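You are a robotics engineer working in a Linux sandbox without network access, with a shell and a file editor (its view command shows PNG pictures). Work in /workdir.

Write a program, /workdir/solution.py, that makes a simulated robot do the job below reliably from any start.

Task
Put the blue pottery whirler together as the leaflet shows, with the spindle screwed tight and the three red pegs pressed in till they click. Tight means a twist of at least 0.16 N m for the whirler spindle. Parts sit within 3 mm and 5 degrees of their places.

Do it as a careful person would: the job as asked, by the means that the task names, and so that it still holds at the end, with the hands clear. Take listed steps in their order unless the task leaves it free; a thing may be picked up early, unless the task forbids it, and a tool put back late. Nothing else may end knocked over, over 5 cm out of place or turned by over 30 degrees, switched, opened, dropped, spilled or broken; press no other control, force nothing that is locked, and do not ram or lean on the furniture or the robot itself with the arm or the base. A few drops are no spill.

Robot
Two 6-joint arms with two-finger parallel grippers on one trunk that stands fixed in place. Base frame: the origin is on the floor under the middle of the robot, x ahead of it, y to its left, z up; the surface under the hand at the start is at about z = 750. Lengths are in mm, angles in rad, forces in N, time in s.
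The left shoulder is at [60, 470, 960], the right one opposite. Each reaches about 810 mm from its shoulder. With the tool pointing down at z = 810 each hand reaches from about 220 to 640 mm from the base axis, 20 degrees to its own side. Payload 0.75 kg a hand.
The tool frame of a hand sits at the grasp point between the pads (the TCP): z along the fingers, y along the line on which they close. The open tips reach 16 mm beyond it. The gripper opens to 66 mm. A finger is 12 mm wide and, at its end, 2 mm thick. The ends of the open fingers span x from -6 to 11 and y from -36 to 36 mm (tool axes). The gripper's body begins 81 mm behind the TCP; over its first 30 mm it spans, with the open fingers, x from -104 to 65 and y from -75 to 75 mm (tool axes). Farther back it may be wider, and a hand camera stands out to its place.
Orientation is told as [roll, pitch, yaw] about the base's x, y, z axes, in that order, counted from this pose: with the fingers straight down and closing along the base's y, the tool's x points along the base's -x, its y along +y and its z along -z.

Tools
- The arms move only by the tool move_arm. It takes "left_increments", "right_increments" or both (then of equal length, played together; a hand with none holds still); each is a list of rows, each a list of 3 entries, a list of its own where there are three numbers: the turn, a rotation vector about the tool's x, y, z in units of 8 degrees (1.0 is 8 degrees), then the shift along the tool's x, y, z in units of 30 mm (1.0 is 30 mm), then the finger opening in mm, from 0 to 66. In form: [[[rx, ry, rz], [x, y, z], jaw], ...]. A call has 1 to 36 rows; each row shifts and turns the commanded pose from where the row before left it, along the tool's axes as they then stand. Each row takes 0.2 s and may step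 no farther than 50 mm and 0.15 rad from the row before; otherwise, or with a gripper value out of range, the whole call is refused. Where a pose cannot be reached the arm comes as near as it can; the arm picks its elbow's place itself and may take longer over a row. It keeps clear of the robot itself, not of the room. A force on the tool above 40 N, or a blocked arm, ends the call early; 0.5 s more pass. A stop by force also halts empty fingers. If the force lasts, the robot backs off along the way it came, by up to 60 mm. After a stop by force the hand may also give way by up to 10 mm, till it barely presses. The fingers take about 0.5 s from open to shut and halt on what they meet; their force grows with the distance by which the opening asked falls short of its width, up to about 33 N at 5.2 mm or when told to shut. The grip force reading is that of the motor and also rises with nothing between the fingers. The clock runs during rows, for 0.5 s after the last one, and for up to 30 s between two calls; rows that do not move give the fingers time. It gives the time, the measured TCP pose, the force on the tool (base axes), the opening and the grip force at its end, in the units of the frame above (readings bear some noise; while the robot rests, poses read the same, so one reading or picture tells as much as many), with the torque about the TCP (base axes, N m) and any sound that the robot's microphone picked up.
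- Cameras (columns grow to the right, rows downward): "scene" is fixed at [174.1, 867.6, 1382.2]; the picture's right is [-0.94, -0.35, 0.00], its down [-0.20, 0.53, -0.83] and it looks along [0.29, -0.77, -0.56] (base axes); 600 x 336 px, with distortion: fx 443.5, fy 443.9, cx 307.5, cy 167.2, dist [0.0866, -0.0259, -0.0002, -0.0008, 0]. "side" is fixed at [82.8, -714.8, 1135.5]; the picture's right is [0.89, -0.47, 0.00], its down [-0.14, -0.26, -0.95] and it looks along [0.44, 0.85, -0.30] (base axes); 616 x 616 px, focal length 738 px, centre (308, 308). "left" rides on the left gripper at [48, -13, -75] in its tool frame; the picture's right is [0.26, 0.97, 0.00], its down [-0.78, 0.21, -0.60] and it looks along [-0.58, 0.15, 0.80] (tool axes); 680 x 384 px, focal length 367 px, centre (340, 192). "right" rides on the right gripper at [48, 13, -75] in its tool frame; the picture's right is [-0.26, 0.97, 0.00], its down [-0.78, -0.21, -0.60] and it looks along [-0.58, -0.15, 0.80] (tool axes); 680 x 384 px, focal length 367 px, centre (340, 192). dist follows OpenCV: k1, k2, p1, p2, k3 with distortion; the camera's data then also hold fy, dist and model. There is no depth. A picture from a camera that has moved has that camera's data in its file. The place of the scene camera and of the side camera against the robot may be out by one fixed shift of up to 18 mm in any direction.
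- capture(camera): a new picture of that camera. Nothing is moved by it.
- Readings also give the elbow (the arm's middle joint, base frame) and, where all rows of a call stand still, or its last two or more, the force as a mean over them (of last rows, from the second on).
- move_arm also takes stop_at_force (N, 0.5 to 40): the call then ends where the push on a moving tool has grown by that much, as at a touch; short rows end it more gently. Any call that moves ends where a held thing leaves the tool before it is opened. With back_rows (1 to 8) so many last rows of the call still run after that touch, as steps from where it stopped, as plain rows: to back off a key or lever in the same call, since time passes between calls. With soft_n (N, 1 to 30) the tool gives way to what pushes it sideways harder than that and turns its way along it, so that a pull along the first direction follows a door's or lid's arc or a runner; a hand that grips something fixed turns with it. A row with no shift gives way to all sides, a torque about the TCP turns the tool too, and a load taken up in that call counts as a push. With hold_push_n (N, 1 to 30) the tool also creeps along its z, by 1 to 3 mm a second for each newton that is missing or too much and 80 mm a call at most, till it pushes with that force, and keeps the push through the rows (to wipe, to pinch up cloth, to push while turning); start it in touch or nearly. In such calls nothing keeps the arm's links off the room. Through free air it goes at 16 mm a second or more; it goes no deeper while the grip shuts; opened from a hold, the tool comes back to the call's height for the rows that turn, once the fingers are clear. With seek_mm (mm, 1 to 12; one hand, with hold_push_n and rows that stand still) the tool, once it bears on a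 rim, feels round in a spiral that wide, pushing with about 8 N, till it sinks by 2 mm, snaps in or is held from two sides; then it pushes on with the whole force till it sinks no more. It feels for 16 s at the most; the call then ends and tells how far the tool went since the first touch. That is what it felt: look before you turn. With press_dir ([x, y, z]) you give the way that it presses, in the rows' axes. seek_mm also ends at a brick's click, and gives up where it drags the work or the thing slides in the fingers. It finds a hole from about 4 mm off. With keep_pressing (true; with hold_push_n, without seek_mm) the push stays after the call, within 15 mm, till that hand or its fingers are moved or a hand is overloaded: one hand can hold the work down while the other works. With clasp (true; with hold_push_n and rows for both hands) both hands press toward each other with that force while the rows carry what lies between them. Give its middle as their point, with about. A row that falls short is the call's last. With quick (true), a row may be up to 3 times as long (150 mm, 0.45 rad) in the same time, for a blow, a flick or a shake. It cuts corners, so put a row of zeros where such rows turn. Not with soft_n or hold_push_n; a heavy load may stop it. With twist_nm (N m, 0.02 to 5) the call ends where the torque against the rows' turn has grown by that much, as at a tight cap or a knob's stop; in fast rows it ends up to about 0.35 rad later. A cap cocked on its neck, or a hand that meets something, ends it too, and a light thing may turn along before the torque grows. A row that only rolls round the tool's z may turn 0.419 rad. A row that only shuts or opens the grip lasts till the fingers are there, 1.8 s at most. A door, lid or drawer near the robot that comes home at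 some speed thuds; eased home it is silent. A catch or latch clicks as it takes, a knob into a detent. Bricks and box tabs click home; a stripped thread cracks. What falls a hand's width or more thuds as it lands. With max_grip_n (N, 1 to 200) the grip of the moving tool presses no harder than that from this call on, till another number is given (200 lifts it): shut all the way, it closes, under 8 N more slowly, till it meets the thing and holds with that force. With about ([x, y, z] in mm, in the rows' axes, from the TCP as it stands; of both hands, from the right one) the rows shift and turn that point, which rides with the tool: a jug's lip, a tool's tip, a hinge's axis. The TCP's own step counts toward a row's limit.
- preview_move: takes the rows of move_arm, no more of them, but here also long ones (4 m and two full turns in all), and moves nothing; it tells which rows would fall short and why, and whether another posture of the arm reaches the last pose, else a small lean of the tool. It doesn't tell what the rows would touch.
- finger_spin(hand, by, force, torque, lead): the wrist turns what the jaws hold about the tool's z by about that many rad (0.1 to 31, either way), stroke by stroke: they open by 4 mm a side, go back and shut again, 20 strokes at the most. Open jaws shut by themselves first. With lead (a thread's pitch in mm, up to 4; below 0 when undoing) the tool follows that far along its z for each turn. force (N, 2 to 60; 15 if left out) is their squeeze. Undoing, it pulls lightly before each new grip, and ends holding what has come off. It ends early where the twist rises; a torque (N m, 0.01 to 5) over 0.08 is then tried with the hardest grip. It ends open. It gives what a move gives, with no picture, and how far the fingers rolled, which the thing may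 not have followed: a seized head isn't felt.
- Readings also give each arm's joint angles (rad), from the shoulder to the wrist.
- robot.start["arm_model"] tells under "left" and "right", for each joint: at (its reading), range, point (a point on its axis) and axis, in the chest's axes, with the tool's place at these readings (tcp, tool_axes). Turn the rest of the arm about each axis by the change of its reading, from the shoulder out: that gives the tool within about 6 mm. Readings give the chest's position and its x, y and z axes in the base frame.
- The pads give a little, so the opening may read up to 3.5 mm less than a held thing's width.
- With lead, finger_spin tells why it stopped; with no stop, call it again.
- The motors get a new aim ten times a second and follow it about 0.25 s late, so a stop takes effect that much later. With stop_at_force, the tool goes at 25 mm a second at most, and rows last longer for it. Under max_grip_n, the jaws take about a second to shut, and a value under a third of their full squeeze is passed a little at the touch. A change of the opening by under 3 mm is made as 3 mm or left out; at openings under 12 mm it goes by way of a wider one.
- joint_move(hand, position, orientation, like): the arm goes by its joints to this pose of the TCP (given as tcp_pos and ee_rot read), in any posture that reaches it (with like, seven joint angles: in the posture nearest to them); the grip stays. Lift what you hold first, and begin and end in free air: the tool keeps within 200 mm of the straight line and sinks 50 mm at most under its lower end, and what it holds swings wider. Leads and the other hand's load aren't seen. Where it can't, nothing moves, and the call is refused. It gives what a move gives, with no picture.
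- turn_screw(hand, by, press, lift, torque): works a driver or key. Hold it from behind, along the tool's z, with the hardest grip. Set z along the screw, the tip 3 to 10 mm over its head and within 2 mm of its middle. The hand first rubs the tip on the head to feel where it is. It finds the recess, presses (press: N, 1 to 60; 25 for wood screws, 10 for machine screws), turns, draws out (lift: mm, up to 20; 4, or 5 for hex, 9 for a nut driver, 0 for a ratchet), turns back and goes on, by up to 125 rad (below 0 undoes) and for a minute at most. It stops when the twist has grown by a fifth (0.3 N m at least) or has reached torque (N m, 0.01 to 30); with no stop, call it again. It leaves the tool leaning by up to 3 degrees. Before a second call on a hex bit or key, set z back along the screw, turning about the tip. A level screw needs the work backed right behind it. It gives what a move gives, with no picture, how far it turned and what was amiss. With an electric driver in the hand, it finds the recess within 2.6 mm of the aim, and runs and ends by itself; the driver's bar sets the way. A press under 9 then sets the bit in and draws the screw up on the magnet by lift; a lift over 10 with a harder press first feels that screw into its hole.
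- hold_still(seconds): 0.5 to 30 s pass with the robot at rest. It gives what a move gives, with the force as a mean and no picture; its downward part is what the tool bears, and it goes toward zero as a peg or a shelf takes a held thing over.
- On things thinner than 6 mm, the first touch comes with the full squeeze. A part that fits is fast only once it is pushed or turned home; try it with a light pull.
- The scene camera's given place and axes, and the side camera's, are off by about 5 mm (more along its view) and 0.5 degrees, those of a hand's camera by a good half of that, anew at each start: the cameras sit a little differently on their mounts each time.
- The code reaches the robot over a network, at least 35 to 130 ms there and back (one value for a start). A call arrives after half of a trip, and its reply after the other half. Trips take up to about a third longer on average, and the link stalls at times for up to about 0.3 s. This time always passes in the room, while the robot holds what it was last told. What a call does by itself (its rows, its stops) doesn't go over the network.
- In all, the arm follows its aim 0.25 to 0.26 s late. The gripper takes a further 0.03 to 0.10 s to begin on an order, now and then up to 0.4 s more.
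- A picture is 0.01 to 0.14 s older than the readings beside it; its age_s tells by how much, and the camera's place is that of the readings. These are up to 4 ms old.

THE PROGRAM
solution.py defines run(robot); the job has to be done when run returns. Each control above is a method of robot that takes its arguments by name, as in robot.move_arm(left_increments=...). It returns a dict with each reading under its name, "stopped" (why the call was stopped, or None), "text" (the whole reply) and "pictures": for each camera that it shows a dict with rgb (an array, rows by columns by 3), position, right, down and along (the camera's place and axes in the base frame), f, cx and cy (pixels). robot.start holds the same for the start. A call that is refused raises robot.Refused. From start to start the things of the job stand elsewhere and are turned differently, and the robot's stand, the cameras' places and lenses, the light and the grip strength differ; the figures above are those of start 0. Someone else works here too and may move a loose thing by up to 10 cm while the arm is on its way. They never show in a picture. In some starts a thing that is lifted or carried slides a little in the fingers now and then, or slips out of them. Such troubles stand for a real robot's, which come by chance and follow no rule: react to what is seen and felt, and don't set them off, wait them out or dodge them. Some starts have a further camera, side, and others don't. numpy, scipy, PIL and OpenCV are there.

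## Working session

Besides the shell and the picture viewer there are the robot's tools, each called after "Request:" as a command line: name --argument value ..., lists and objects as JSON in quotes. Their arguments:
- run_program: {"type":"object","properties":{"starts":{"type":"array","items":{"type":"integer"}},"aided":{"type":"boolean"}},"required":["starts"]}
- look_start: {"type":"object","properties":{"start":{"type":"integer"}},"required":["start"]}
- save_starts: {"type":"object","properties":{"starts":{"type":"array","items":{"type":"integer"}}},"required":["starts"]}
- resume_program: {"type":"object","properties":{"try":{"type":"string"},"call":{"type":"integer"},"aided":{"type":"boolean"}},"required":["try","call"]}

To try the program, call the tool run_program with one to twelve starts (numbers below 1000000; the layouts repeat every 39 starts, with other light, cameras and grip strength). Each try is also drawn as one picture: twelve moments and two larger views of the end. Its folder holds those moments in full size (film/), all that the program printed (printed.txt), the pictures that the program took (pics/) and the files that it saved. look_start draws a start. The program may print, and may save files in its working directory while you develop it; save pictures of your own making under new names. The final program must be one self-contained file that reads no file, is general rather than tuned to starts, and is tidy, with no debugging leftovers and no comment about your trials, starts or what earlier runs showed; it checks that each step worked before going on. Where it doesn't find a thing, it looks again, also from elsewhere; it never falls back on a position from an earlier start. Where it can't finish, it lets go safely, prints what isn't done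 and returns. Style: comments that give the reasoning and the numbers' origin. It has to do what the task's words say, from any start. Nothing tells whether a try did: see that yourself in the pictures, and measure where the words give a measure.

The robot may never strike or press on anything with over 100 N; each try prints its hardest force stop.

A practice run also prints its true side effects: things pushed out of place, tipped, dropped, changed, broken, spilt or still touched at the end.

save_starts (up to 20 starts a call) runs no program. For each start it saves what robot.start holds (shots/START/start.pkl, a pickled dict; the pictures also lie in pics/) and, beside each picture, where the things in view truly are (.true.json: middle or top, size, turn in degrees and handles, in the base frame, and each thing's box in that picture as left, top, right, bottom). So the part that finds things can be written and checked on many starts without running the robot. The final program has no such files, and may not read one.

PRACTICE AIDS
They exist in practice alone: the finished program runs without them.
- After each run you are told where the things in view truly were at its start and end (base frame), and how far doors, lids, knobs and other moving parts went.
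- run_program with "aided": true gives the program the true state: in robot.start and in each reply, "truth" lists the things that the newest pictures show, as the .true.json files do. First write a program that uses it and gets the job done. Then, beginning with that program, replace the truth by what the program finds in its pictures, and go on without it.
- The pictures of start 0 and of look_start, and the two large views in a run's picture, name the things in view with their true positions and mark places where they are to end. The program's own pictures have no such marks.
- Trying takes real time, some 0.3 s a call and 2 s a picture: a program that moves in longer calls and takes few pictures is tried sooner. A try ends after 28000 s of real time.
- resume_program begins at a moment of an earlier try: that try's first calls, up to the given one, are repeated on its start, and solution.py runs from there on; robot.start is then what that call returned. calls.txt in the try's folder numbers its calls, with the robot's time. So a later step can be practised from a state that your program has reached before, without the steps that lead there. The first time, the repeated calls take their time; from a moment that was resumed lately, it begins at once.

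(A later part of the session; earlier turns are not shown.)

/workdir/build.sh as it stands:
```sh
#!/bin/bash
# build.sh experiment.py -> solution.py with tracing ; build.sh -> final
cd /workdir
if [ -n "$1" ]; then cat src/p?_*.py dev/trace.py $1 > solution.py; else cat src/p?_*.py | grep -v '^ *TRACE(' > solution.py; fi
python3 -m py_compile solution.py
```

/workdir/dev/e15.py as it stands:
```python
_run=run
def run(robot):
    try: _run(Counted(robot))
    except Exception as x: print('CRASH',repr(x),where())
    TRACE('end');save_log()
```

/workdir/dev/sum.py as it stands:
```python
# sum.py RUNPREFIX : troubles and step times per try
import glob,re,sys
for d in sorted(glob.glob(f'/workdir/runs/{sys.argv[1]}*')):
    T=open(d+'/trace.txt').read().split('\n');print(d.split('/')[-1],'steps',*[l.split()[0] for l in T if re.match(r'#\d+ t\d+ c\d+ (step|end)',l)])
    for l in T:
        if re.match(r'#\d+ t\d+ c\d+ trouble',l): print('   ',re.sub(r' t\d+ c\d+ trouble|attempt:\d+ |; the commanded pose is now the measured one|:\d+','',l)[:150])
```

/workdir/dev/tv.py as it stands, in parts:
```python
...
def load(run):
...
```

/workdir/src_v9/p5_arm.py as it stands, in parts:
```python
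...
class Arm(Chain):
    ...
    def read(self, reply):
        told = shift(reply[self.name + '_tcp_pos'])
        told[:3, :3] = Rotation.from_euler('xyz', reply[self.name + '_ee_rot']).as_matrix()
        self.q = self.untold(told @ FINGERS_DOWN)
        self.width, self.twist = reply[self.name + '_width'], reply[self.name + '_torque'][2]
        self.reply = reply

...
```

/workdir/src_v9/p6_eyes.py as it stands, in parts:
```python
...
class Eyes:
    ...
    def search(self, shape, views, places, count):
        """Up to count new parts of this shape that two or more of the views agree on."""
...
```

Request:
run_program --starts '[406,407,408,409]'

```text
start 406: the program ran to its end; ended at 852 s after 429 calls; force stops 0; side effects: none; picture: runs/062_start406/film.png
truly, at the start (base frame, mm): bearing washer middle [336.0, -141.0, 779.0], turned 98.0 degrees; ball ring middle [410.0, -131.0, 780.0], turned 98.0 degrees; bearing washer middle [484.0, -121.0, 779.0], turned 98.0 degrees; spoked whirler head middle [543.0, 302.0, 770.0], turned -1.0 degrees; whirler spindle middle [560.0, -149.0, 763.0], turned -37.0 degrees; centring peg middle [342.0, 86.0, 758.0], turned 77.0 degrees; centring peg middle [577.0, 117.0, 758.0], turned 168.0 degrees; centring peg middle [363.0, 247.0, 758.0], turned -175.0 degrees; whirler parts board middle [421.0, -99.0, 765.0], turned -82.0 degrees; cast whirler foot middle [460.0, 115.0, 771.0], turned -90.0 degrees
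truly, at the end (base frame, mm): bearing washer middle [457.0, 114.0, 826.0], turned 30.0 degrees; ball ring middle [458.0, 114.0, 819.0], turned 20.0 degrees; bearing washer middle [457.0, 115.0, 811.0], turned 42.0 degrees; spoked whirler head middle [457.0, 114.0, 850.0], turned 60.0 degrees; whirler spindle middle [458.0, 114.0, 821.0], turned 124.0 degrees; centring peg middle [457.0, 58.0, 880.0], turned -97.0 degrees; centring peg middle [409.0, 143.0, 880.0], turned -5.0 degrees; centring peg middle [505.0, 141.0, 880.0], turned 81.0 degrees
Done: spindle screwed tight
Done: first washer
Done: ball ring
Done: second washer
Done: head
Done: first peg
Done: second peg
Done: third peg

start 407: the program ran to its end; ended at 888 s after 403 calls; force stops 0; side effects: none; picture: runs/062_start407/film.png
truly, at the start (base frame, mm): bearing washer middle [339.0, -114.0, 779.0], turned 86.0 degrees; ball ring middle [414.0, -119.0, 780.0], turned 86.0 degrees; bearing washer middle [489.0, -125.0, 779.0], turned 86.0 degrees; spoked whirler head middle [457.0, 331.0, 770.0], turned 2.0 degrees; whirler spindle middle [588.0, 164.0, 763.0], turned -1.0 degrees; centring peg middle [300.0, -203.0, 758.0], turned 23.0 degrees; centring peg middle [389.0, 3.0, 758.0], turned 45.0 degrees; centring peg middle [287.0, 146.0, 758.0], turned 132.0 degrees; whirler parts board middle [431.0, -91.0, 765.0], turned -94.0 degrees; cast whirler foot middle [460.0, 115.0, 771.0], turned -90.0 degrees
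truly, at the end (base frame, mm): bearing washer middle [459.0, 115.0, 826.0], turned 111.0 degrees; ball ring middle [460.0, 115.0, 819.0], turned -168.0 degrees; bearing washer middle [460.0, 116.0, 811.0], turned 26.0 degrees; spoked whirler head middle [459.0, 115.0, 850.0], turned -42.0 degrees; whirler spindle middle [459.0, 115.0, 821.0], turned 89.0 degrees; centring peg middle [404.0, 126.0, 880.0], turned -71.0 degrees; centring peg middle [477.0, 63.0, 880.0], turned 170.0 degrees; centring peg middle [496.0, 156.0, 880.0], turned 83.0 degrees
Done: spindle screwed tight
Done: first washer
Done: ball ring
Done: second washer
Done: head
Done: first peg
Done: second peg
Done: third peg

start 408: the program ran to its end; ended at 1043 s after 482 calls; force stops 0; side effects: none; picture: runs/062_start408/film.png
truly, at the start (base frame, mm): bearing washer middle [391.0, -134.0, 779.0], turned 83.0 degrees; ball ring middle [465.0, -143.0, 780.0], turned 83.0 degrees; bearing washer middle [540.0, -152.0, 779.0], turned 83.0 degrees; spoked whirler head middle [484.0, 308.0, 770.0], turned 124.0 degrees; whirler spindle middle [321.0, -22.0, 763.0], turned 1.0 degrees; centring peg middle [342.0, 152.0, 758.0], turned -109.0 degrees; centring peg middle [294.0, -145.0, 758.0], turned 49.0 degrees; centring peg middle [528.0, 6.0, 758.0], turned -155.0 degrees; whirler parts board middle [484.0, -115.0, 765.0], turned -97.0 degrees; cast whirler foot middle [460.0, 115.0, 771.0], turned -90.0 degrees
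truly, at the end (base frame, mm): bearing washer middle [459.0, 114.0, 826.0], turned -167.0 degrees; ball ring middle [459.0, 115.0, 819.0], turned -171.0 degrees; bearing washer middle [459.0, 115.0, 811.0], turned 175.0 degrees; spoked whirler head middle [459.0, 114.0, 850.0], turned -55.0 degrees; whirler spindle middle [459.0, 115.0, 821.0], turned 119.0 degrees; centring peg middle [408.0, 137.0, 880.0], turned -135.0 degrees; centring peg middle [464.0, 58.0, 880.0], turned -126.0 degrees; centring peg middle [504.0, 146.0, 880.0], turned -138.0 degrees
Done: spindle screwed tight
Trouble: the washer does not lie in the fingers as it should
Done: first washer
Done: ball ring
Done: second washer
Trouble: stopped in row 15 (left hand): the held thing left the tool; the commanded pose is now the measured one
Done: head
Done: first peg
Done: second peg
Done: third peg

start 409: the program ran to its end; ended at 948 s after 444 calls; force stops 0; side effects: none; picture: runs/062_start409/film.png
truly, at the start (base frame, mm): bearing washer middle [360.0, -115.0, 779.0], turned 90.0 degrees; ball ring middle [435.0, -115.0, 780.0], turned 90.0 degrees; bearing washer middle [510.0, -115.0, 779.0], turned 90.0 degrees; spoked whirler head middle [413.0, 309.0, 770.0], turned 93.0 degrees; whirler spindle middle [342.0, 36.0, 763.0], turned -178.0 degrees; centring peg middle [623.0, -127.0, 758.0], turned -168.0 degrees; centring peg middle [345.0, 153.0, 758.0], turned 24.0 degrees; centring peg middle [399.0, 7.0, 758.0], turned 4.0 degrees; cast whirler foot middle [460.0, 115.0, 771.0], turned -90.0 degrees; whirler parts board middle [450.0, -85.0, 765.0], turned -90.0 degrees; leaflet middle [742.0, 127.0, 883.0], turned -98.0 degrees
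truly, at the end (base frame, mm): bearing washer middle [461.0, 116.0, 826.0], turned 116.0 degrees; ball ring middle [462.0, 115.0, 819.0], turned 13.0 degrees; bearing washer middle [462.0, 115.0, 811.0], turned 46.0 degrees; spoked whirler head middle [461.0, 115.0, 850.0], turned 166.0 degrees; whirler spindle middle [461.0, 115.0, 821.0], turned -82.0 degrees; centring peg middle [448.0, 61.0, 880.0], turned -137.0 degrees; centring peg middle [514.0, 131.0, 880.0], turned 67.0 degrees; centring peg middle [421.0, 154.0, 880.0], turned 50.0 degrees
Done: spindle screwed tight
Done: first washer
Trouble: stopped in row 4 (left hand): the held thing left the tool; the commanded pose is now the measured one
Done: ball ring
Done: second washer
Trouble: stopped in row 13 (left hand): the held thing left the tool; the commanded pose is now the measured one
Done: head
Done: first peg
Done: second peg
Done: third peg
```

```bash
cd /workdir && python3 dev/sum.py 061; python3 dev/sum.py 062; grep -B8 -A12 "trouble the washer does not" runs/062_start408/trace.txt | cut -c1-250; grep -B6 -A3 "trouble the spindle is not" runs/061_start402/trace.txt | cut -c1-250
```

```text
061_start402 steps #52 #212 #245 #286 #317 #360 #399 #433 #494 #498
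    #85 the spindle is not where it was mount_spindle
    #438 the peg is not where it was press_in fetch take grasp
061_start403 steps #48 #149 #179 #206 #238 #303 #337 #371 #402 #406
061_start404 steps #46 #149 #178 #208 #239 #288 #325 #355 #393 #397
061_start405 steps #47 #152 #182 #214 #246 #276 #311 #347 #379 #383
062_start406 steps #47 #162 #193 #229 #260 #305 #343 #383 #425 #429
062_start407 steps #51 #174 #202 #233 #261 #290 #326 #363 #399 #403
062_start408 steps #48 #151 #208 #239 #270 #366 #411 #444 #478 #482
    #164 the washer does not lie in the fingers as it should slip_on insert see_load
    #306 stopped in row 15 (left hand): the held thing left the tool slip_on insert travel go
062_start409 steps #49 #155 #184 #241 #271 #338 #372 #409 #440 #444
    #196 stopped in row 4 (left hand): the held thing left the tool slip_on fetch take line go
    #300 stopped in row 13 (left hand): the held thing left the tool slip_on insert travel go
#151 t411 c82 step <<run_path>.Job object at 0x7f96b0cce660>
#151 t411 c86 plan <washer [ 542.12 -147.46  776.  ] z[0. 0. 1.]> 2.02 right H(w38 jaw52 h4 tilt40 c0.0) P[0. 0. 0.]z[0. 0. 1.] None
#155 t425 c86 whirler <foot [460.13 118.71 750.15] z[0. 0. 1.]> [foot [460.16 118.64 750.22] z[0. 0. 1.] m0.96 v0.56 t0.83]
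#157 t429 c87 before <washer [ 542.12 -147.46  776.  ] z[0. 0. 1.]> [washer [ 540.51 -146.48  775.25] z[ 0. -0.  1.] m0.87 v1.00 t0.98]
#161 t433 c87 at [-0.32 -0.31 -0.9 ] [2.2 2.9 0. ]
#162 t435 c87 gripped 36.60 [-0.65 -0.72 -0.86] [3.5 2.8 0.7]
#163 t436 c87 lifted 37.80 [-0.3 -1.2 -4.9] [ 0.6  17.75 17.65  6.65 -1.19 -1.62]
#164 t436 c87 load <washer [ 5.54  0.   14.2 ] z[-0.64 -0.   -0.77]> P[ 5.54 -0.   14.2 ]z[-0.64 -0.   -0.77] [washer [ 537.77 -146.76  824.93] z[0. 0. 1.] m0.02 v0.79 t0.97]
#164 t436 c87 trouble the washer does not lie in the fingers as it should attempt:2404 slip_on:2060 insert:1963 see_load:1735
#165 t438 c87 TEXT ['stopped in row 1 (right hand): the held thing left the tool; the commanded pose is now the measured one'] []
#172 t449 c88 search 0.91 [washer [ 541.51 -146.32  775.21] z[-0.  0.  1.] m0.79 v1.00 t0.86] 2 True [washer [ 541.52 -146.95  775.21] z[ 0. -0.  1.] m0.75 v1.00 t0.68]
#172 t449 c88 search 0.85 [washer [ 545.52 -149.26  768.78] z[-0.  0.  1.] m0.70 v1.00 t0.80] 2 True [washer [ 546.27 -147.2   768.78] z[-0.  0.  1.] m0.62 v1.00 t0.75]
#172 t449 c88 search 0.60 [washer [ 560.29 -162.14  750.39] z[ 0. -0.  1.] m0.60 v1.00 t0.60] 2 True [washer [ 560.27 -162.15  750.4 ] z[ 0. -0.  1.] m0.44 v1.00 t0.27]
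#172 t449 c89 search 0.58 [washer [ 548.2  -138.92  750.28] z[0. 0. 1.] m0.52 v1.00 t0.53] 2 True [washer [ 548.03 -138.81  750.29] z[0. 0. 1.] m0.54 v1.00 t0.93]
#172 t449 c91 plan <washer [ 541.51 -146.32  776.  ] z[0. 0. 1.]> 2.02 right H(w38 jaw52 h4 tilt40 c0.0) P[0. 0. 0.]z[0. 0. 1.] None
#174 t456 c92 whirler <foot [460.16 118.64 750.22] z[0. 0. 1.]> [foot [459.78 118.58 750.63] z[ 0.01 -0.    1.  ] m0.92 v0.60 t0.92]
#176 t460 c92 before <washer [ 541.51 -146.32  776.  ] z[0. 0. 1.]> [washer [ 539.84 -145.63  775.12] z[ 0. -0.  1.] m0.85 v1.00 t0.98]
#183 t466 c92 at [-0.33 -0.25 -0.81] [-2.6 -1.7 -0.1]
#184 t468 c92 gripped 36.90 [-1.57 -1.45 -0.81] [ 7.5  7.  -0.3]
#185 t469 c92 lifted 36.90 [-0.6 -0.6 -5.8] [ 1.04 32.66 27.82  9.49 -4.43 -0.29]
#186 t469 c92 load <washer [ 5.76  0.   13.95] z[-0.64 -0.   -0.77]> P[ 3.85 -0.04 15.37]z[-0.64 -0.   -0.77] [washer [ 540.87 -145.22  826.81] z[ 0.01 -0.    1.  ] m0.88 v0.77 t0.97]
#81 t249 c57 whirler <foot [456.56 114.59 750.02] z[0. 0. 1.]> [foot [456.53 115.34 750.11] z[ 0. -0.  1.] m0.86 v0.62 t0.98]
#81 t249 c57 spindle [spindle [458.6  114.45 829.16] z[-0.01 -0.03  1.  ] m0.21 v1.00 t0.39]
#83 t252 c57 whirler <foot [456.53 115.34 750.11] z[0. 0. 1.]> [foot [456.48 115.36 750.14] z[ 0. -0.  1.] m0.86 v0.66 t0.98]
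#83 t252 c57 spindle [spindle [453.31 116.34 819.64] z[ 0.02 -0.01  1.  ] m0.19 v1.00 t0.61]
#85 t256 c58 whirler <foot [456.48 115.36 750.14] z[0. 0. 1.]> [foot [456.35 115.39 750.32] z[ 0.   -0.01  1.  ] m0.88 v0.61 t0.98]
#85 t256 c58 spindle [spindle [459.26 118.35 819.78] z[-0.01 -0.02  1.  ] m0.18 v0.88 t0.43]
#85 t256 c58 trouble the spindle is not where it was attempt:2404 mount_spindle:2271
#89 t260 c58 whirler <foot [456.35 115.39 750.32] z[0. 0. 1.]> [foot [456.56 115.36 749.95] z[0. 0. 1.] m0.94 v0.90 t0.93]
#89 t260 c58 spindle [spindle [459.67 113.45 820.99] z[-0.03  0.01  1.  ] m0.16 v0.86 t0.47]
#91 t264 c58 whirler <foot [456.56 115.36 749.95] z[0. 0. 1.]> [foot [456.55 115.26 749.94] z[ 0. -0.  1.] m0.92 v1.00 t0.98]
```

```bash
cd /workdir && sed -n '/^#52 /,/^#135 /p' runs/061_start402/trace.txt | grep -v search | cut -c1-250 | head -70
```

```text
#52 t167 c51 board 0.72 [board [445.46 -84.34 749.82] z[ 0. -0.  1.] m0.85 v0.85 t1.00]
#52 t167 c51 things <foot [456.81 115.24 750.  ] z[0. 0. 1.]> <leaflet [637.99 191.98 754.74] z[ 0.5  -0.05  0.86]> <head [405.05 325.09 750.  ] z[0. 0. 1.]> <peg [377.74   7.2  758.  ] z[-0.85  0.53  0.  ]> <peg [ 277.74 -118.49  758.  ] z[-0.99 -0.
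#52 t167 c51 step <<run_path>.Job object at 0x7f98f93a6660>
#52 t167 c55 plan <spindle [ 566.15 -160.94  772.5 ] z[0.39 0.9  0.21]> 5.29 right H(w35 jaw47 h-20 tilt66 c1.0) P[0. 0. 0.]z[0. 0. 1.] None
#55 t206 c56 whirler <foot [456.81 115.24 750.  ] z[0. 0. 1.]> [foot [456.56 114.59 750.02] z[-0.   -0.01  1.  ] m0.83 v0.65 t0.80]
#57 t210 c56 before <spindle [ 566.15 -160.94  772.5 ] z[0.39 0.9  0.21]> [spindle [ 566.23 -161.7   771.21] z[0.37 0.91 0.2 ] m0.70 v1.00 t0.97]
#61 t215 c56 at [ 0.59 -1.02 -0.23] [2.2 2.  2.3]
#62 t217 c56 gripped 30.00 [0.33 0.46 1.08] [ 0.1 -0.2  4.3]
#63 t219 c56 lifted 29.80 [-0.2 -1.1 -6.2] [ 1.03 22.22 15.04  4.83 -3.89 -1.44]
#64 t219 c56 load <spindle [-16.02   0.     1.79] z[-0.91 -0.   -0.41]> P[-16.72  -0.51   2.54]z[-0.89 -0.   -0.46] [spindle [ 562.19 -163.66  810.12] z[0.36 0.9  0.24] m0.76 v0.83 t0.92]
#67 t228 c56 hover [-0.13 -0.33 -3.62]
#68 t228 c57 load <spindle [-16.72  -0.51   2.54] z[-0.89 -0.   -0.46]> P[-16.72  -0.51   2.54]z[-0.89 -0.   -0.46] [spindle [456.04 114.55 835.57] z[0.01 0.01 1.  ] m0.69 v0.83 t0.91]
#68 t228 c57 group [-0.16 -0.57 -0.22  0.02 -0.2   0.  ] 0.65 0.45
#71 t231 c57 hover [-0.01  0.45 -0.68]
#72 t232 c57 dip [-1.14 -0.34 -0.89] [0. 0.] [-5.8 -5.8  4. ] 29.80
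#73 t233 c57 dip [ 0.38 -0.46 -1.  ] [0. 0.] [-2.2 -2.8  2.9] 29.80
#74 t234 c57 dip [ 0.1  -0.62 -1.16] [-0.6  -0.89] [-4.6 -5.6  5.2] 29.80
#75 t235 c57 dip [ 0.11 -0.66 -1.11] [1.12 0.54] [-8.  -7.9  5.3] 29.80
#75 t235 c57 inserted 2.00 [ 0.11 -0.66 -1.11]
#76 t237 c57 released [ 1.34 -0.78 -2.38]
#81 t249 c57 whirler <foot [456.56 114.59 750.02] z[0. 0. 1.]> [foot [456.53 115.34 750.11] z[ 0. -0.  1.] m0.86 v0.62 t0.98]
#81 t249 c57 spindle [spindle [458.6  114.45 829.16] z[-0.01 -0.03  1.  ] m0.21 v1.00 t0.39]
#83 t252 c57 whirler <foot [456.53 115.34 750.11] z[0. 0. 1.]> [foot [456.48 115.36 750.14] z[ 0. -0.  1.] m0.86 v0.66 t0.98]
#83 t252 c57 spindle [spindle [453.31 116.34 819.64] z[ 0.02 -0.01  1.  ] m0.19 v1.00 t0.61]
#85 t256 c58 whirler <foot [456.48 115.36 750.14] z[0. 0. 1.]> [foot [456.35 115.39 750.32] z[ 0.   -0.01  1.  ] m0.88 v0.61 t0.98]
#85 t256 c58 spindle [spindle [459.26 118.35 819.78] z[-0.01 -0.02  1.  ] m0.18 v0.88 t0.43]
#85 t256 c58 trouble the spindle is not where it was attempt:2404 mount_spindle:2271
#89 t260 c58 whirler <foot [456.35 115.39 750.32] z[0. 0. 1.]> [foot [456.56 115.36 749.95] z[0. 0. 1.] m0.94 v0.90 t0.93]
#89 t260 c58 spindle [spindle [459.67 113.45 820.99] z[-0.03  0.01  1.  ] m0.16 v0.86 t0.47]
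#91 t264 c58 whirler <foot [456.56 115.36 749.95] z[0. 0. 1.]> [foot [456.55 115.26 749.94] z[ 0. -0.  1.] m0.92 v1.00 t0.98]
#91 t264 c58 spindle [spindle [459.63 116.26 824.56] z[-0.01  0.02  1.  ] m0.21 v1.00 t0.45]
#93 t266 c59 whirler <foot [456.55 115.26 749.94] z[0. 0. 1.]> [foot [456.66 115.59 749.88] z[-0. -0.  1.] m0.92 v0.92 t0.94]
#93 t266 c59 spindle [spindle [459.74 112.67 822.81] z[-0.01  0.    1.  ] m0.20 v1.00 t0.31]
#103 t293 c79 fallen [spindle [512.11 186.88 770.46] z[ 0.64  0.66 -0.39] m0.79 v1.00 t0.83] -2.53
#103 t293 c80 fallen [spindle [512.09 186.89 770.46] z[ 0.64  0.66 -0.39] m0.78 v1.00 t0.83] -2.51
#103 t293 c80 fallen [spindle [477.95 166.58 798.18] z[-0.72 -0.3   0.63] m0.48 v1.00 t0.69] 0.99
#103 t293 c80 fallen [spindle [467.42 141.03 814.52] z[-0.5  -0.62  0.61] m0.37 v1.00 t0.87] 6.60
#103 t293 c80 fallen [spindle [486.42 160.14 786.84] z[-0.62 -0.67  0.41] m0.55 v1.00 t0.82] -2.42
#103 t293 c80 fallen [spindle [471.68 140.27 817.58] z[ 0.38  0.57 -0.73] m0.31 v1.00 t0.96] 12.29
#103 t293 c80 fallen [spindle [469.09 170.65 815.86] z[ 0.52  0.01 -0.85] m0.40 v1.00 t0.89] 10.24
#103 t293 c80 fallen [spindle [491.7  172.28 788.71] z[-0.57 -0.1   0.82] m0.47 v1.00 t0.95] -2.99
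#103 t293 c81 fallen [spindle [489.48 133.48 790.06] z[-0.16 -0.98  0.12] m0.38 v1.00 t0.92] -1.34
#103 t293 c81 fallen [spindle [497.72 172.4  800.61] z[ 0.01 -0.09  1.  ] m0.43 v1.00 t0.75] -0.06
#103 t293 c81 fallen [spindle [476.93 138.95 798.65] z[ 0.63 -0.46 -0.63] m0.35 v1.00 t0.97] -5.33
#103 t293 c81 fallen [spindle [485.42 172.55 796.55] z[-0.59 -0.07  0.8 ] m0.47 v1.00 t0.93] -1.91
#103 t293 c81 fallen [spindle [392.63 106.11 778.92] z[-0.27 -0.31  0.91] m0.37 v1.00 t0.73] -10.85
#103 t293 c81 fallen [spindle [419.98 137.85 791.42] z[-0.58 -0.53  0.62] m0.33 v1.00 t0.87] -12.68
#103 t293 c82 fallen [spindle [412.06 113.23 830.11] z[-0.88  0.01 -0.47] m0.28 v1.00 t0.56] 25.08
#103 t293 c82 fallen [spindle [417.12 142.55 798.86] z[-0.47  0.67 -0.58] m0.33 v1.00 t0.69] 7.42
#103 t293 c84 plan <spindle [512.11 186.88 770.46] z[ 0.64  0.66 -0.39]> 4.44 left H(w16 jaw32 h4 tilt-66 c0.6) P[0. 0. 0.]z[0. 0. 1.] None
#105 t319 c84 whirler <foot [456.66 115.59 749.88] z[0. 0. 1.]> [foot [456.22 115.37 750.35] z[-0.  0.  1.] m0.95 v0.85 t0.98]
#107 t324 c84 before <spindle [512.11 186.88 770.46] z[ 0.64  0.66 -0.39]> [spindle [511.71 186.1  769.92] z[ 0.64  0.65 -0.42] m0.91 v0.89 t0.88]
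#111 t329 c84 at [ 0.48 -0.5   0.18] [-9.8  1.7  0.8]
#112 t330 c84 gripped 15.30 [-0.16  0.49 -0.62] [ 1.  -0.4 -0.1]
#113 t332 c84 lifted 15.10 [14.1 -3.9 -6.9] [ 2.89 19.48 12.7  -5.46 -4.75 -3.7 ]
#114 t332 c85 load <spindle [-0.46 -0.   13.29] z[ 0.91  0.   -0.41]> P[-0.39 -0.11 12.68]z[ 0.9   0.01 -0.44] [spindle [510.26 187.67 816.23] z[ 0.64  0.65 -0.41] m0.93 v0.49 t0.95]
#118 t343 c85 hover [-0.37  0.59 -1.8 ]
#119 t343 c85 load <spindle [-0.39 -0.11 12.68] z[ 0.9   0.01 -0.44]> P[-0.39 -0.12 12.68]z[ 0.9   0.01 -0.44] [spindle [456.59 116.32 837.52] z[0.01 0.01 1.  ] m0.95 v0.49 t0.67]
#119 t343 c85 group [-0.07 -0.04 -0.07 -0.01  0.   -0.  ] 0.91 0.12
#122 t346 c85 hover [0.08 0.87 0.92]
#123 t348 c85 dip [-2.56  2.43 -1.27] [ 0. -0.] [-4.   6.5  1.8] 15.10
#124 t348 c85 dip [-1.19  0.25 -1.63] [ 0. -0.] [-4.3  7.2  5.8] 15.10
#125 t350 c85 dip [-1.14  0.31 -1.6 ] [-0.8   0.71] [-0.7  5.8  5.6] 15.10
#126 t351 c85 dip [-0.98  0.26 -1.57] [ 0.39 -1.18] [-3.8  3.8  6.2] 15.10
#126 t351 c85 inserted 2.00 [-0.98  0.26 -1.57]
#127 t352 c85 released [ 1.13 -1.99 -1.12]
#131 t357 c85 whirler <foot [456.22 115.37 750.35] z[0. 0. 1.]> [foot [456.33 115.91 750.37] z[0.   0.01 1.  ] m0.93 v0.59 t0.98]
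#131 t357 c85 spindle [spindle [457.1  116.71 825.73] z[-0.01 -0.    1.  ] m0.92 v0.84 t0.49]
#141 t384 c86 stroke 14.80 0.14 [ 5.6 -5.9  0.1] True
#144 t388 c86 spindle [spindle [456.81 116.   826.17] z[-0.01  0.01  1.  ] m0.82 v1.00 t0.88]
```

```bash
cd /workdir && python3 - <<'EOF'
import cv2,numpy as np
d='runs/061_start402/looks/'
a=[cv2.imread(d+f'{n}.png') for n in (64,68,81,119)]
cv2.imwrite('pics/v402.png',np.vstack([np.hstack(a[:2]),np.hstack(a[2:])]))
EOF
python3 - <<'EOF'
import glob,re
for f in sorted(glob.glob('/workdir/runs/0[3-6]*/trace.txt')):
    L=open(f).read().split('\n');hold=None
    for i,l in enumerate(L):
        if ' plan <spindle' in l: hold=re.search(r'(left|right) H\(([^)]*)\)',l).group(0)
        if ' inserted 2.00' in l and ' released' in L[i+1]:
            nxt=[x for x in L[i+1:i+12] if ' spindle [' in x]
            print(f[14:-10],hold,'in',re.search(r'\[(.*)\]',l).group(1),'rel',re.search(r'\[(.*)\]',L[i+1]).group(1),re.search(r' m\d\.\d+',nxt[0]).group(0) if nxt else '')
EOF
```

```text
032_start2 left H(w16 jaw32 h4 tilt-66 c0.0) in -0.07 -0.03 -1.47 rel -0.18  0.32 -0.41  m0.77
032_start3 right H(w16 jaw32 h4 tilt-55 c0.0) in -0.38 -0.39 -1.89 rel  2.16  0.67 -2.46  m0.79
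032_start40 right H(w16 jaw32 h4 tilt46 c0.0) in  0.12 -0.7  -2.35 rel  2.27  1.39 -1.01  m0.96
032_start47 right H(w16 jaw32 h4 tilt66 c0.0) in -0.71 -0.33 -2.41 rel  1.13 -0.55 -2.16  m0.87
032_start48 right H(w16 jaw32 h4 tilt66 c0.0) in -0.49 -0.94 -2.1  rel -0.2 -0.2 -0.   m0.87
033_start0 right H(w35 jaw47 h-20 tilt66 c1.0) in  1.33 -0.08 -1.05 rel  0.49 -0.39 -0.46  m0.85
033_start10 right H(w16 jaw32 h4 tilt-55 c0.0) in -0.78 -0.3  -1.32 rel  2.89 -0.15 -2.27  m0.88
033_start11 right H(w16 jaw32 h4 tilt-55 c0.0) in -0.01 -0.65 -1.9  rel  0.06  0.54 -3.65  m0.86
033_start12 right H(w16 jaw32 h4 tilt-66 c0.0) in -0.02 -1.02 -1.79 rel  2.42 -0.61  0.34  m0.91
033_start4 left H(w16 jaw32 h4 tilt-66 c0.0) in -0.32  0.26 -1.69 rel -0.1  0.1  0.1  m0.79
033_start5 left H(w16 jaw32 h4 tilt-60 c0.0) in  0.15 -0.24 -1.57 rel -0.1  0.1 -0.   m0.85
033_start6 right H(w16 jaw32 h4 tilt-50 c0.0) in -0.25 -0.71 -1.86 rel -0.23 -0.71 -0.08  m0.81
034_start10 right H(w16 jaw32 h4 tilt-55 c0.0) in -1.03 -0.95 -1.55 rel  0.7  -0.27 -2.1   m0.85
034_start4 left H(w16 jaw32 h4 tilt-66 c0.0) in -0.68  1.08 -1.41 rel -0.1 -0.   0.1  m0.73
034_start5 left H(w16 jaw32 h4 tilt-60 c0.0) in  0.4   0.09 -1.36 rel -0.19  0.1  -0.01  m0.84
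034_start6 right H(w16 jaw32 h4 tilt-50 c0.0) in -0.77 -0.86 -1.51 rel  1.24 -0.16 -2.58  m0.89
036_start14 right H(w16 jaw32 h4 tilt-50 c0.0) in -0.47 -0.47 -2.16 rel  2.22  0.03 -0.94  m0.86
036_start15 right H(w16 jaw32 h4 tilt-50 c0.0) in  0.54 -0.33 -2.8  rel 2.65 0.82 0.29  m0.83
036_start8 left H(w16 jaw32 h4 tilt-46 c0.0) in  0.13  0.41 -2.57 rel -0.81 -2.27 -2.77  m0.81
036_start9 right H(w16 jaw32 h4 tilt-66 c0.0) in  1.47 -1.38 -1.44 rel  0.2  -0.99 -3.9   m0.91
037_start16 right H(w16 jaw32 h24 tilt-46 c0.4) in  0.22 -0.28 -1.12 rel  0.73 -0.36 -4.01  m0.78
037_start17 left H(w16 jaw32 h4 tilt-50 c0.0) in -0.8   0.71 -1.13 rel  1.1  -2.81 -2.6   m0.75
037_start18 right H(w16 jaw32 h4 tilt55 c0.0) in -0.78  0.26 -2.03 rel -0.12  0.19  0.47  m0.84
037_start19 left H(w16 jaw32 h4 tilt-55 c0.0) in -0.22  0.21 -2.19 rel  0.34 -0.91 -2.38  m0.89
038_start20 left H(w16 jaw32 h4 tilt-50 c0.0) in -0.5   0.07 -2.64 rel  0.79 -1.43 -1.4   m0.80
038_start21 right H(w16 jaw32 h4 tilt-60 c0.0) in  1.04  0.26 -1.12 rel  0.48 -0.37 -2.68  m0.94
038_start22 left H(w16 jaw32 h4 tilt-66 c0.0) in -0.54  0.42 -1.26 rel -0.68 -0.93 -4.23  m0.85
038_start23 left H(w16 jaw39 h4 tilt-60 c0.9) in -0.22  0.49 -2.02 rel -0.1   0.09 -0.    m0.79
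039_start24 left H(w16 jaw32 h4 tilt-50 c0.0) in -2.55  0.38 -5.44 rel -0.   0.3 -0.2  m0.79
039_start25 left H(w16 jaw32 h4 tilt-60 c0.0) in -0.28  0.39 -1.49 rel -0.1  0.1 -0.   m0.74
039_start26 right H(w16 jaw32 h4 tilt-66 c0.0) in  0.06 -0.71 -1.23 rel  2.18  1.54 -1.03  m0.81
039_start27 left H(w16 jaw32 h4 tilt66 c0.0) in -0.61 -0.57 -2.43 rel -0.01 -0.2   0.1   m0.72
040_start28 right H(w16 jaw32 h4 tilt50 c0.0) in  0.08 -0.48 -2.03 rel -0.58 -0.21 -0.4   m0.82
040_start29 right H(w16 jaw32 h24 tilt-50 c0.4) in -0.59 -1.38 -2.03 rel  4.33  1.19 -0.81  m0.85
040_start30 right H(w16 jaw32 h4 tilt-55 c0.0) in -0.69 -0.33 -2.42 rel -0.7  -0.21  0.4   m0.81
040_start31 right H(w16 jaw32 h4 tilt-55 c0.0) in  0.55 -0.37 -1.72 rel 2.01 0.25 0.39  m0.80
041_start32 right H(w16 jaw32 h4 tilt-50 c0.0) in -0.42 -0.9  -2.16 rel -0.2   0.29  0.09  m0.89
041_start33 right H(w16 jaw32 h4 tilt60 c0.0) in -0.27  0.89 -2.17 rel -0.11 -0.19 -0.2   m0.88
041_start34 left H(w16 jaw32 h4 tilt66 c0.0) in -0.01  0.05 -2.54 rel -0.19 -1.18 -2.93  m0.77
041_start35 right H(w16 jaw32 h4 tilt-66 c0.0) in  1.14 -0.31 -1.63 rel -0.61 -1.18 -5.32  m0.77
042_start36 left H(w16 jaw32 h4 tilt-50 c0.0) in -0.62 -0.01 -4.7  rel  0.4  -0.5   0.01  m0.89
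042_start37 left H(w16 jaw32 h4 tilt-46 c0.0) in -1.68 -0.01 -4.53 rel  0.21 -0.11 -1.32  m0.83
042_start38 right H(w16 jaw32 h4 tilt66 c0.0) in  0.08 -0.64 -1.75 rel -0.1  -0.19 -0.1   m0.73
042_start7 left H(w16 jaw32 h4 tilt-60 c0.0) in -0.43  0.53 -1.65 rel  0.73 -2.97 -1.62  m0.74
043_start118 right H(w16 jaw32 h4 tilt46 c0.0) in -1.16 -0.17 -1.89 rel  4.3  -0.02 -2.66  m0.87
043_start125 right H(w16 jaw32 h4 tilt-66 c0.0) in  0.68 -0.17 -1.26 rel  1.71 -0.24 -0.17  m0.92
043_start130 left H(w16 jaw32 h4 tilt66 c0.0) in -0.84  0.72 -1.57 rel  1.96 -1.41 -1.08  m0.85
043_start138 right H(w16 jaw32 h4 tilt-55 c0.0) in -0.31 -0.21 -1.67 rel  1.79  0.43 -1.19  m0.90
051_start169 left H(w16 jaw32 h4 tilt66 c0.0) in -0.11 -0.36 -1.9  rel  0.58 -1.04 -0.89  m0.26
051_start169 left H(w16 jaw32 h4 tilt-60 c0.0) in -0.38  0.41 -1.7  rel -0.22 -0.61 -2.36  m0.83
051_start201 right H(w16 jaw32 h4 tilt-50 c0.0) in -0.49 -0.77 -2.09 rel  0.31 -0.58  0.51  m0.89
051_start215 left H(w16 jaw32 h4 tilt-50 c0.0) in -0.18  0.51 -2.49 rel -0.87 -2.56 -4.99  m0.76
051_start226 right H(w16 jaw32 h4 tilt-55 c0.0) in  0.   -0.58 -1.86 rel  0.6   0.91 -2.    m0.82
052_start222 left H(w16 jaw39 h4 tilt46 c0.9) in -1.19  1.26 -2.62 rel -0.1  0.1 -0.   m0.79
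052_start229 left H(w16 jaw32 h4 tilt66 c0.0) in -0.36  0.18 -2.43 rel  1.45 -2.13 -0.9   m0.82
052_start233 right H(w16 jaw32 h4 tilt-50 c0.0) in  0.07  0.22 -1.49 rel -0.  -0.2 -0.1  m0.81
058_start318 right H(w16 jaw32 h4 tilt-50 c0.0) in -0.71 -0.31 -1.75 rel  0.01 -0.58  0.22  m0.80
058_start345 right H(w16 jaw32 h4 tilt60 c0.0) in  0.68 -0.91 -1.96 rel -0.68 -0.02 -4.29  m0.82
058_start353 left H(w16 jaw32 h14 tilt66 c0.2) in -0.67  0.48 -2.29 rel  1.24 -1.5  -2.01  m0.87
058_start367 right H(w16 jaw32 h24 tilt-46 c0.4) in -1.27 -1.59 -6.17 rel 0.21 0.7  0.99  m0.81
059_start349 left H(w16 jaw32 h4 tilt55 c0.0) in -0.22 -0.29 -2.45 rel  1.92 -1.8   0.24  m0.87
059_start353 left H(w16 jaw32 h14 tilt66 c0.2) in -1.25  0.7  -2.28 rel  1.47 -3.44 -3.06  m0.83
059_start383 right H(w16 jaw32 h4 tilt-46 c0.0) in -0.64 -0.51 -1.49 rel -0.09 -0.59  0.21  m0.83
059_start386 right H(w16 jaw32 h24 tilt-42 c0.4) in -0.01 -0.44 -2.17 rel  1.48  0.6  -2.67  m0.86
060_start208 left H(w16 jaw32 h4 tilt66 c0.0) in -0.71  0.68 -1.91 rel  2.32 -2.02 -0.46  m0.80
060_start332 left H(w16 jaw32 h4 tilt-46 c0.0) in  0.38  0.19 -1.88 rel -0.89 -2.22 -2.6   m0.89
060_start390 right H(w35 jaw47 h-20 tilt-60 c1.0) in  0.05 -0.88 -2.51 rel -0.84  0.34 -2.8   m0.88
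060_start401 left H(w16 jaw32 h4 tilt66 c0.0) in -0.82  0.82 -2.38 rel  0.58 -1.28 -1.41  m0.87
061_start402 right H(w35 jaw47 h-20 tilt66 c1.0) in  0.11 -0.66 -1.11 rel  1.34 -0.78 -2.38  m0.21
061_start402 left H(w16 jaw32 h4 tilt-66 c0.6) in -0.98  0.26 -1.57 rel  1.13 -1.99 -1.12  m0.92
061_start403 left H(w16 jaw32 h4 tilt66 c0.0) in -1.28  0.46 -2.41 rel  1.29 -1.   -1.5   m0.92
061_start404 right H(w16 jaw32 h4 tilt-50 c0.0) in -0.2  -0.03 -1.81 rel  2.52 -0.48 -2.77  m0.88
061_start405 right H(w16 jaw32 h4 tilt-46 c0.0) in -0.46 -0.51 -2.34 rel 3.22 1.12 0.09  m0.92
062_start406 right H(w16 jaw32 h24 tilt-42 c0.4) in -0.31 -2.41 -1.68 rel 2.88 0.75 1.79  m0.89
062_start407 left H(w16 jaw32 h4 tilt-50 c0.0) in -0.79  1.31 -1.63 rel  0.73 -2.4  -1.62  m0.86
062_start408 right H(w16 jaw32 h4 tilt55 c0.0) in -0.66 -1.35 -2.58 rel -1.08  0.01  0.31  m0.89
062_start409 left H(w16 jaw32 h4 tilt55 c0.0) in -0.99 -0.27 -2.06 rel  1.21 -0.6  -0.1   m0.86
```

View /workdir/pics/v402.png

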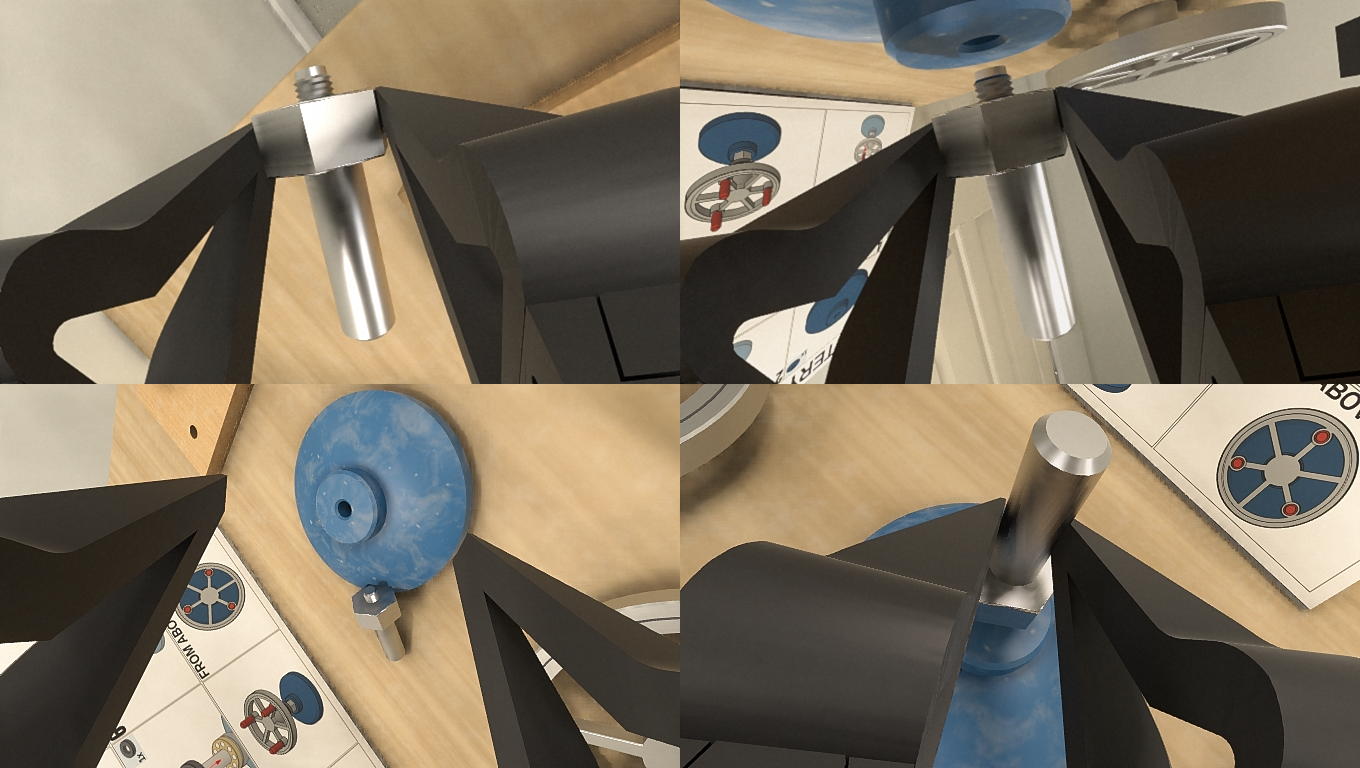

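```bash
cd /workdir && sed -n 66,84p runs/061_start402/calls.txt | cut -c1-200; ls runs/061_start402/film; cat dev/e20.py | head -40; grep -A6 "inserted 2.00" runs/051_start169/trace.txt | cut -c1-200 | head -12
```

```text
66 227.3 s move_arm
67 228.1 s move_arm
68 228.2 s capture
69 229.6 s move_arm
70 230.3 s move_arm
71 231.1 s move_arm
72 232.3 s move_arm
73 233.2 s move_arm
74 234.2 s move_arm
75 235.2 s move_arm
76 236.7 s move_arm
77 237.9 s move_arm
78 239.3 s move_arm
79 245.5 s move_arm
80 248.7 s move_arm
81 248.8 s capture
82 252.2 s move_arm
83 252.3 s capture
84 255.9 s move_arm
00_0s.png
01_34s.png
02_73s.png
03_129s.png
04_167s.png
05_246s.png
06_319s.png
07_407s.png
08_507s.png
09_701s.png
10_873s.png
11_1035s.png
# continue the job from a checkpoint, with deliberate drops: DROPS = {step name: [(angle from +x, radius, height over place)]}
def run(robot):
    robot=Counted(robot);e=restore(STATE,robot);e.astray=[];r=e.room
    for t in r.things: t.__dict__.setdefault('match',1.)
    def truth(part):
        T=[t for t in robot.capture(camera='scene').get('truth',[]) if part.shape.name.split()[-1] in t['name']]
        return [(t['centre'],t.get('tilt')) for t in T]
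    def drop(part,places,ang,rad,up):
        def go():
            arm=e.fetch(part,places());place=places()[0];place=shift(np.r_[e.foot.middle[:2]+rad*np.array([np.cos(ang*DEG),np.sin(ang*DEG)]),750+up])@turn(Z,np.arctan2(place[1,0],place[0,0]))
            for tilt,rise in grid([0,.15,.3,.45],[0,10,20,30]):
                q=arm.solve(shift(rise*Z)@nudge(place,np.r_[0,0,0,tilt*np.cross(unit((spot(place)-spot(arm.shoulder))*[1,1,0]),Z)])@turn(Z,around(72))@inv(arm.load.pose));ok=(arm.leeway(q)>0)&(r.clearance(arm,q,arm.width,arm.load)>3)
                if ok.any(): break
            else: raise Lost('harness')
            q=q[ok];e.travel(arm,q[np.abs(q-arm.q).max(1).argmin()]);return arm
        arm=e.attempt(go);TRACE('DROP',arm.pose@arm.load.pose);arm.grip(arm.hold.jaw+4);arm.grip(0,5)
        e.attempt(e.recover,None);TRACE('FOUND',part.middle,part.pose[:3,2],truth(part))
    try: script(e,r,drop)
    except Exception as x: print('CRASH',repr(x),where())
    e.withdraw();save_log()
#78 t248 c68 inserted 2.00 [-0.11 -0.36 -1.9 ]
#79 t250 c68 released [ 0.58 -1.04 -0.89]
#83 t255 c68 whirler <foot [465.87 113.77 749.55] z[0. 0. 1.]> [foot [465.8  113.61 749.72] z[-0. -0.  1.] m0.85 v0.53 t0.98]
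#83 t255 c69 spindle [spindle [467.82 110.58 819.54] z[-0.02  0.    1.  ] m0.26 v1.00 t0.38]
#85 t258 c69 whirler <foot [465.8  113.61 749.72] z[0. 0. 1.]> [foot [465.62 113.48 749.97] z[-0. -0.  1.] m0.91 v0.62 t0.98]
#85 t258 c69 spindle [spindle [468.51 110.47 821.82] z[0.01 0.02 1.  ] m0.15 v1.00 t0.48]
#87 t262 c69 whirler <foot [465.62 113.48 749.97] z[0. 0. 1.]> [foot [465.58 113.8  750.39] z[-0. -0.  1.] m0.91 v0.59 t0.98]
--
#118 t325 c80 inserted 2.00 [-0.38  0.41 -1.7 ]
#119 t326 c80 released [-0.22 -0.61 -2.36]
#123 t332 c80 whirler <foot [466.07 113.79 749.66] z[0. 0. 1.]> [foot [465.7  113.5  750.15] z[0.   0.01 1.  ] m0.95 v0.61 t0.97]
#123 t332 c81 spindle [spindle [465.11 112.65 827.75] z[-0.01 -0.01  1.  ] m0.83 v0.86 t0.29]
```

```bash
cd /workdir && python3 - <<'EOF'
import pickle
L=pickle.load(open('runs/061_start402/log.pkl','rb'))
C=[(n,k,a) for n,k,a,o in L if n in(76,77,78)]
open('dev/e30.py','w').write(f'''CALLS={C!r}
def run(robot):
    def show(tag):
        r=robot.capture(camera='right');cv2.imwrite(f'rel_{{tag}}.png',r['pictures']['right']['rgb'][...,::-1])
        print(tag,[(t['name'],t['centre'],t.get('tilt')) for t in r.get('truth',[]) if 'spindle' in t['name'] or 'foot' in t['name']])
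    show(75)
    for n,k,a in CALLS:
        getattr(robot,k)(**a);show(n)
''')
EOF
./build.sh dev/e30.py
```

```text
(no output)
```

Request:
resume_program --try "061_start402" --call 75 --aided true

```text
start 402: the program ran to its end; ended at 240 s after 7 calls; force stops 0; side effects: none; picture: runs/063_start402/film.png
truly, at the start (base frame, mm): bearing washer middle [360.0, -115.0, 779.0], turned 90.0 degrees; ball ring middle [435.0, -115.0, 780.0], turned 90.0 degrees; bearing washer middle [510.0, -115.0, 779.0], turned 90.0 degrees; spoked whirler head middle [407.0, 323.0, 770.0], turned 172.0 degrees; whirler spindle middle [572.0, -160.0, 773.0], turned 163.0 degrees; centring peg middle [382.0, 7.0, 758.0], turned -31.0 degrees; centring peg middle [416.0, -179.0, 758.0], turned 11.0 degrees; centring peg middle [282.0, -120.0, 758.0], turned 7.0 degrees; cast whirler foot middle [460.0, 115.0, 771.0], turned -90.0 degrees; whirler parts board middle [450.0, -85.0, 765.0], turned -90.0 degrees; leaflet middle [735.0, 182.0, 883.0], turned -95.0 degrees
truly, at the end (base frame, mm): bearing washer middle [360.0, -115.0, 779.0], turned 90.0 degrees; ball ring middle [435.0, -115.0, 780.0], turned 90.0 degrees; bearing washer middle [510.0, -115.0, 779.0], turned 90.0 degrees; spoked whirler head middle [407.0, 323.0, 770.0], turned 172.0 degrees; whirler spindle middle [523.0, 175.0, 773.0], turned 5.0 degrees; centring peg middle [358.0, 60.0, 758.0], turned -162.0 degrees; centring peg middle [416.0, -179.0, 758.0], turned 11.0 degrees; centring peg middle [282.0, -120.0, 758.0], turned 7.0 degrees; cast whirler foot middle [460.0, 115.0, 771.0], turned -90.0 degrees; whirler parts board middle [450.0, -85.0, 765.0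], turned -90.0 degrees; leaflet middle [735.0, 182.0, 883.0], turned -95.0 degrees
75 [('whirler spindle', [459.0, 113.0, 829.0], 4), ('cast whirler foot', [460.0, 115.0, 771.0], 0)]
76 [('whirler spindle', [523.0, 175.0, 773.0], 117), ('cast whirler foot', [460.0, 115.0, 771.0], 0)]
77 [('whirler spindle', [523.0, 175.0, 773.0], 117), ('cast whirler foot', [460.0, 115.0, 771.0], 0)]
78 [('whirler spindle', [523.0, 175.0, 773.0], 117), ('cast whirler foot', [460.0, 115.0, 771.0], 0)]
```

```bash
cd /workdir && ./build.sh dev/e15.py
```

```text
(no output)
```

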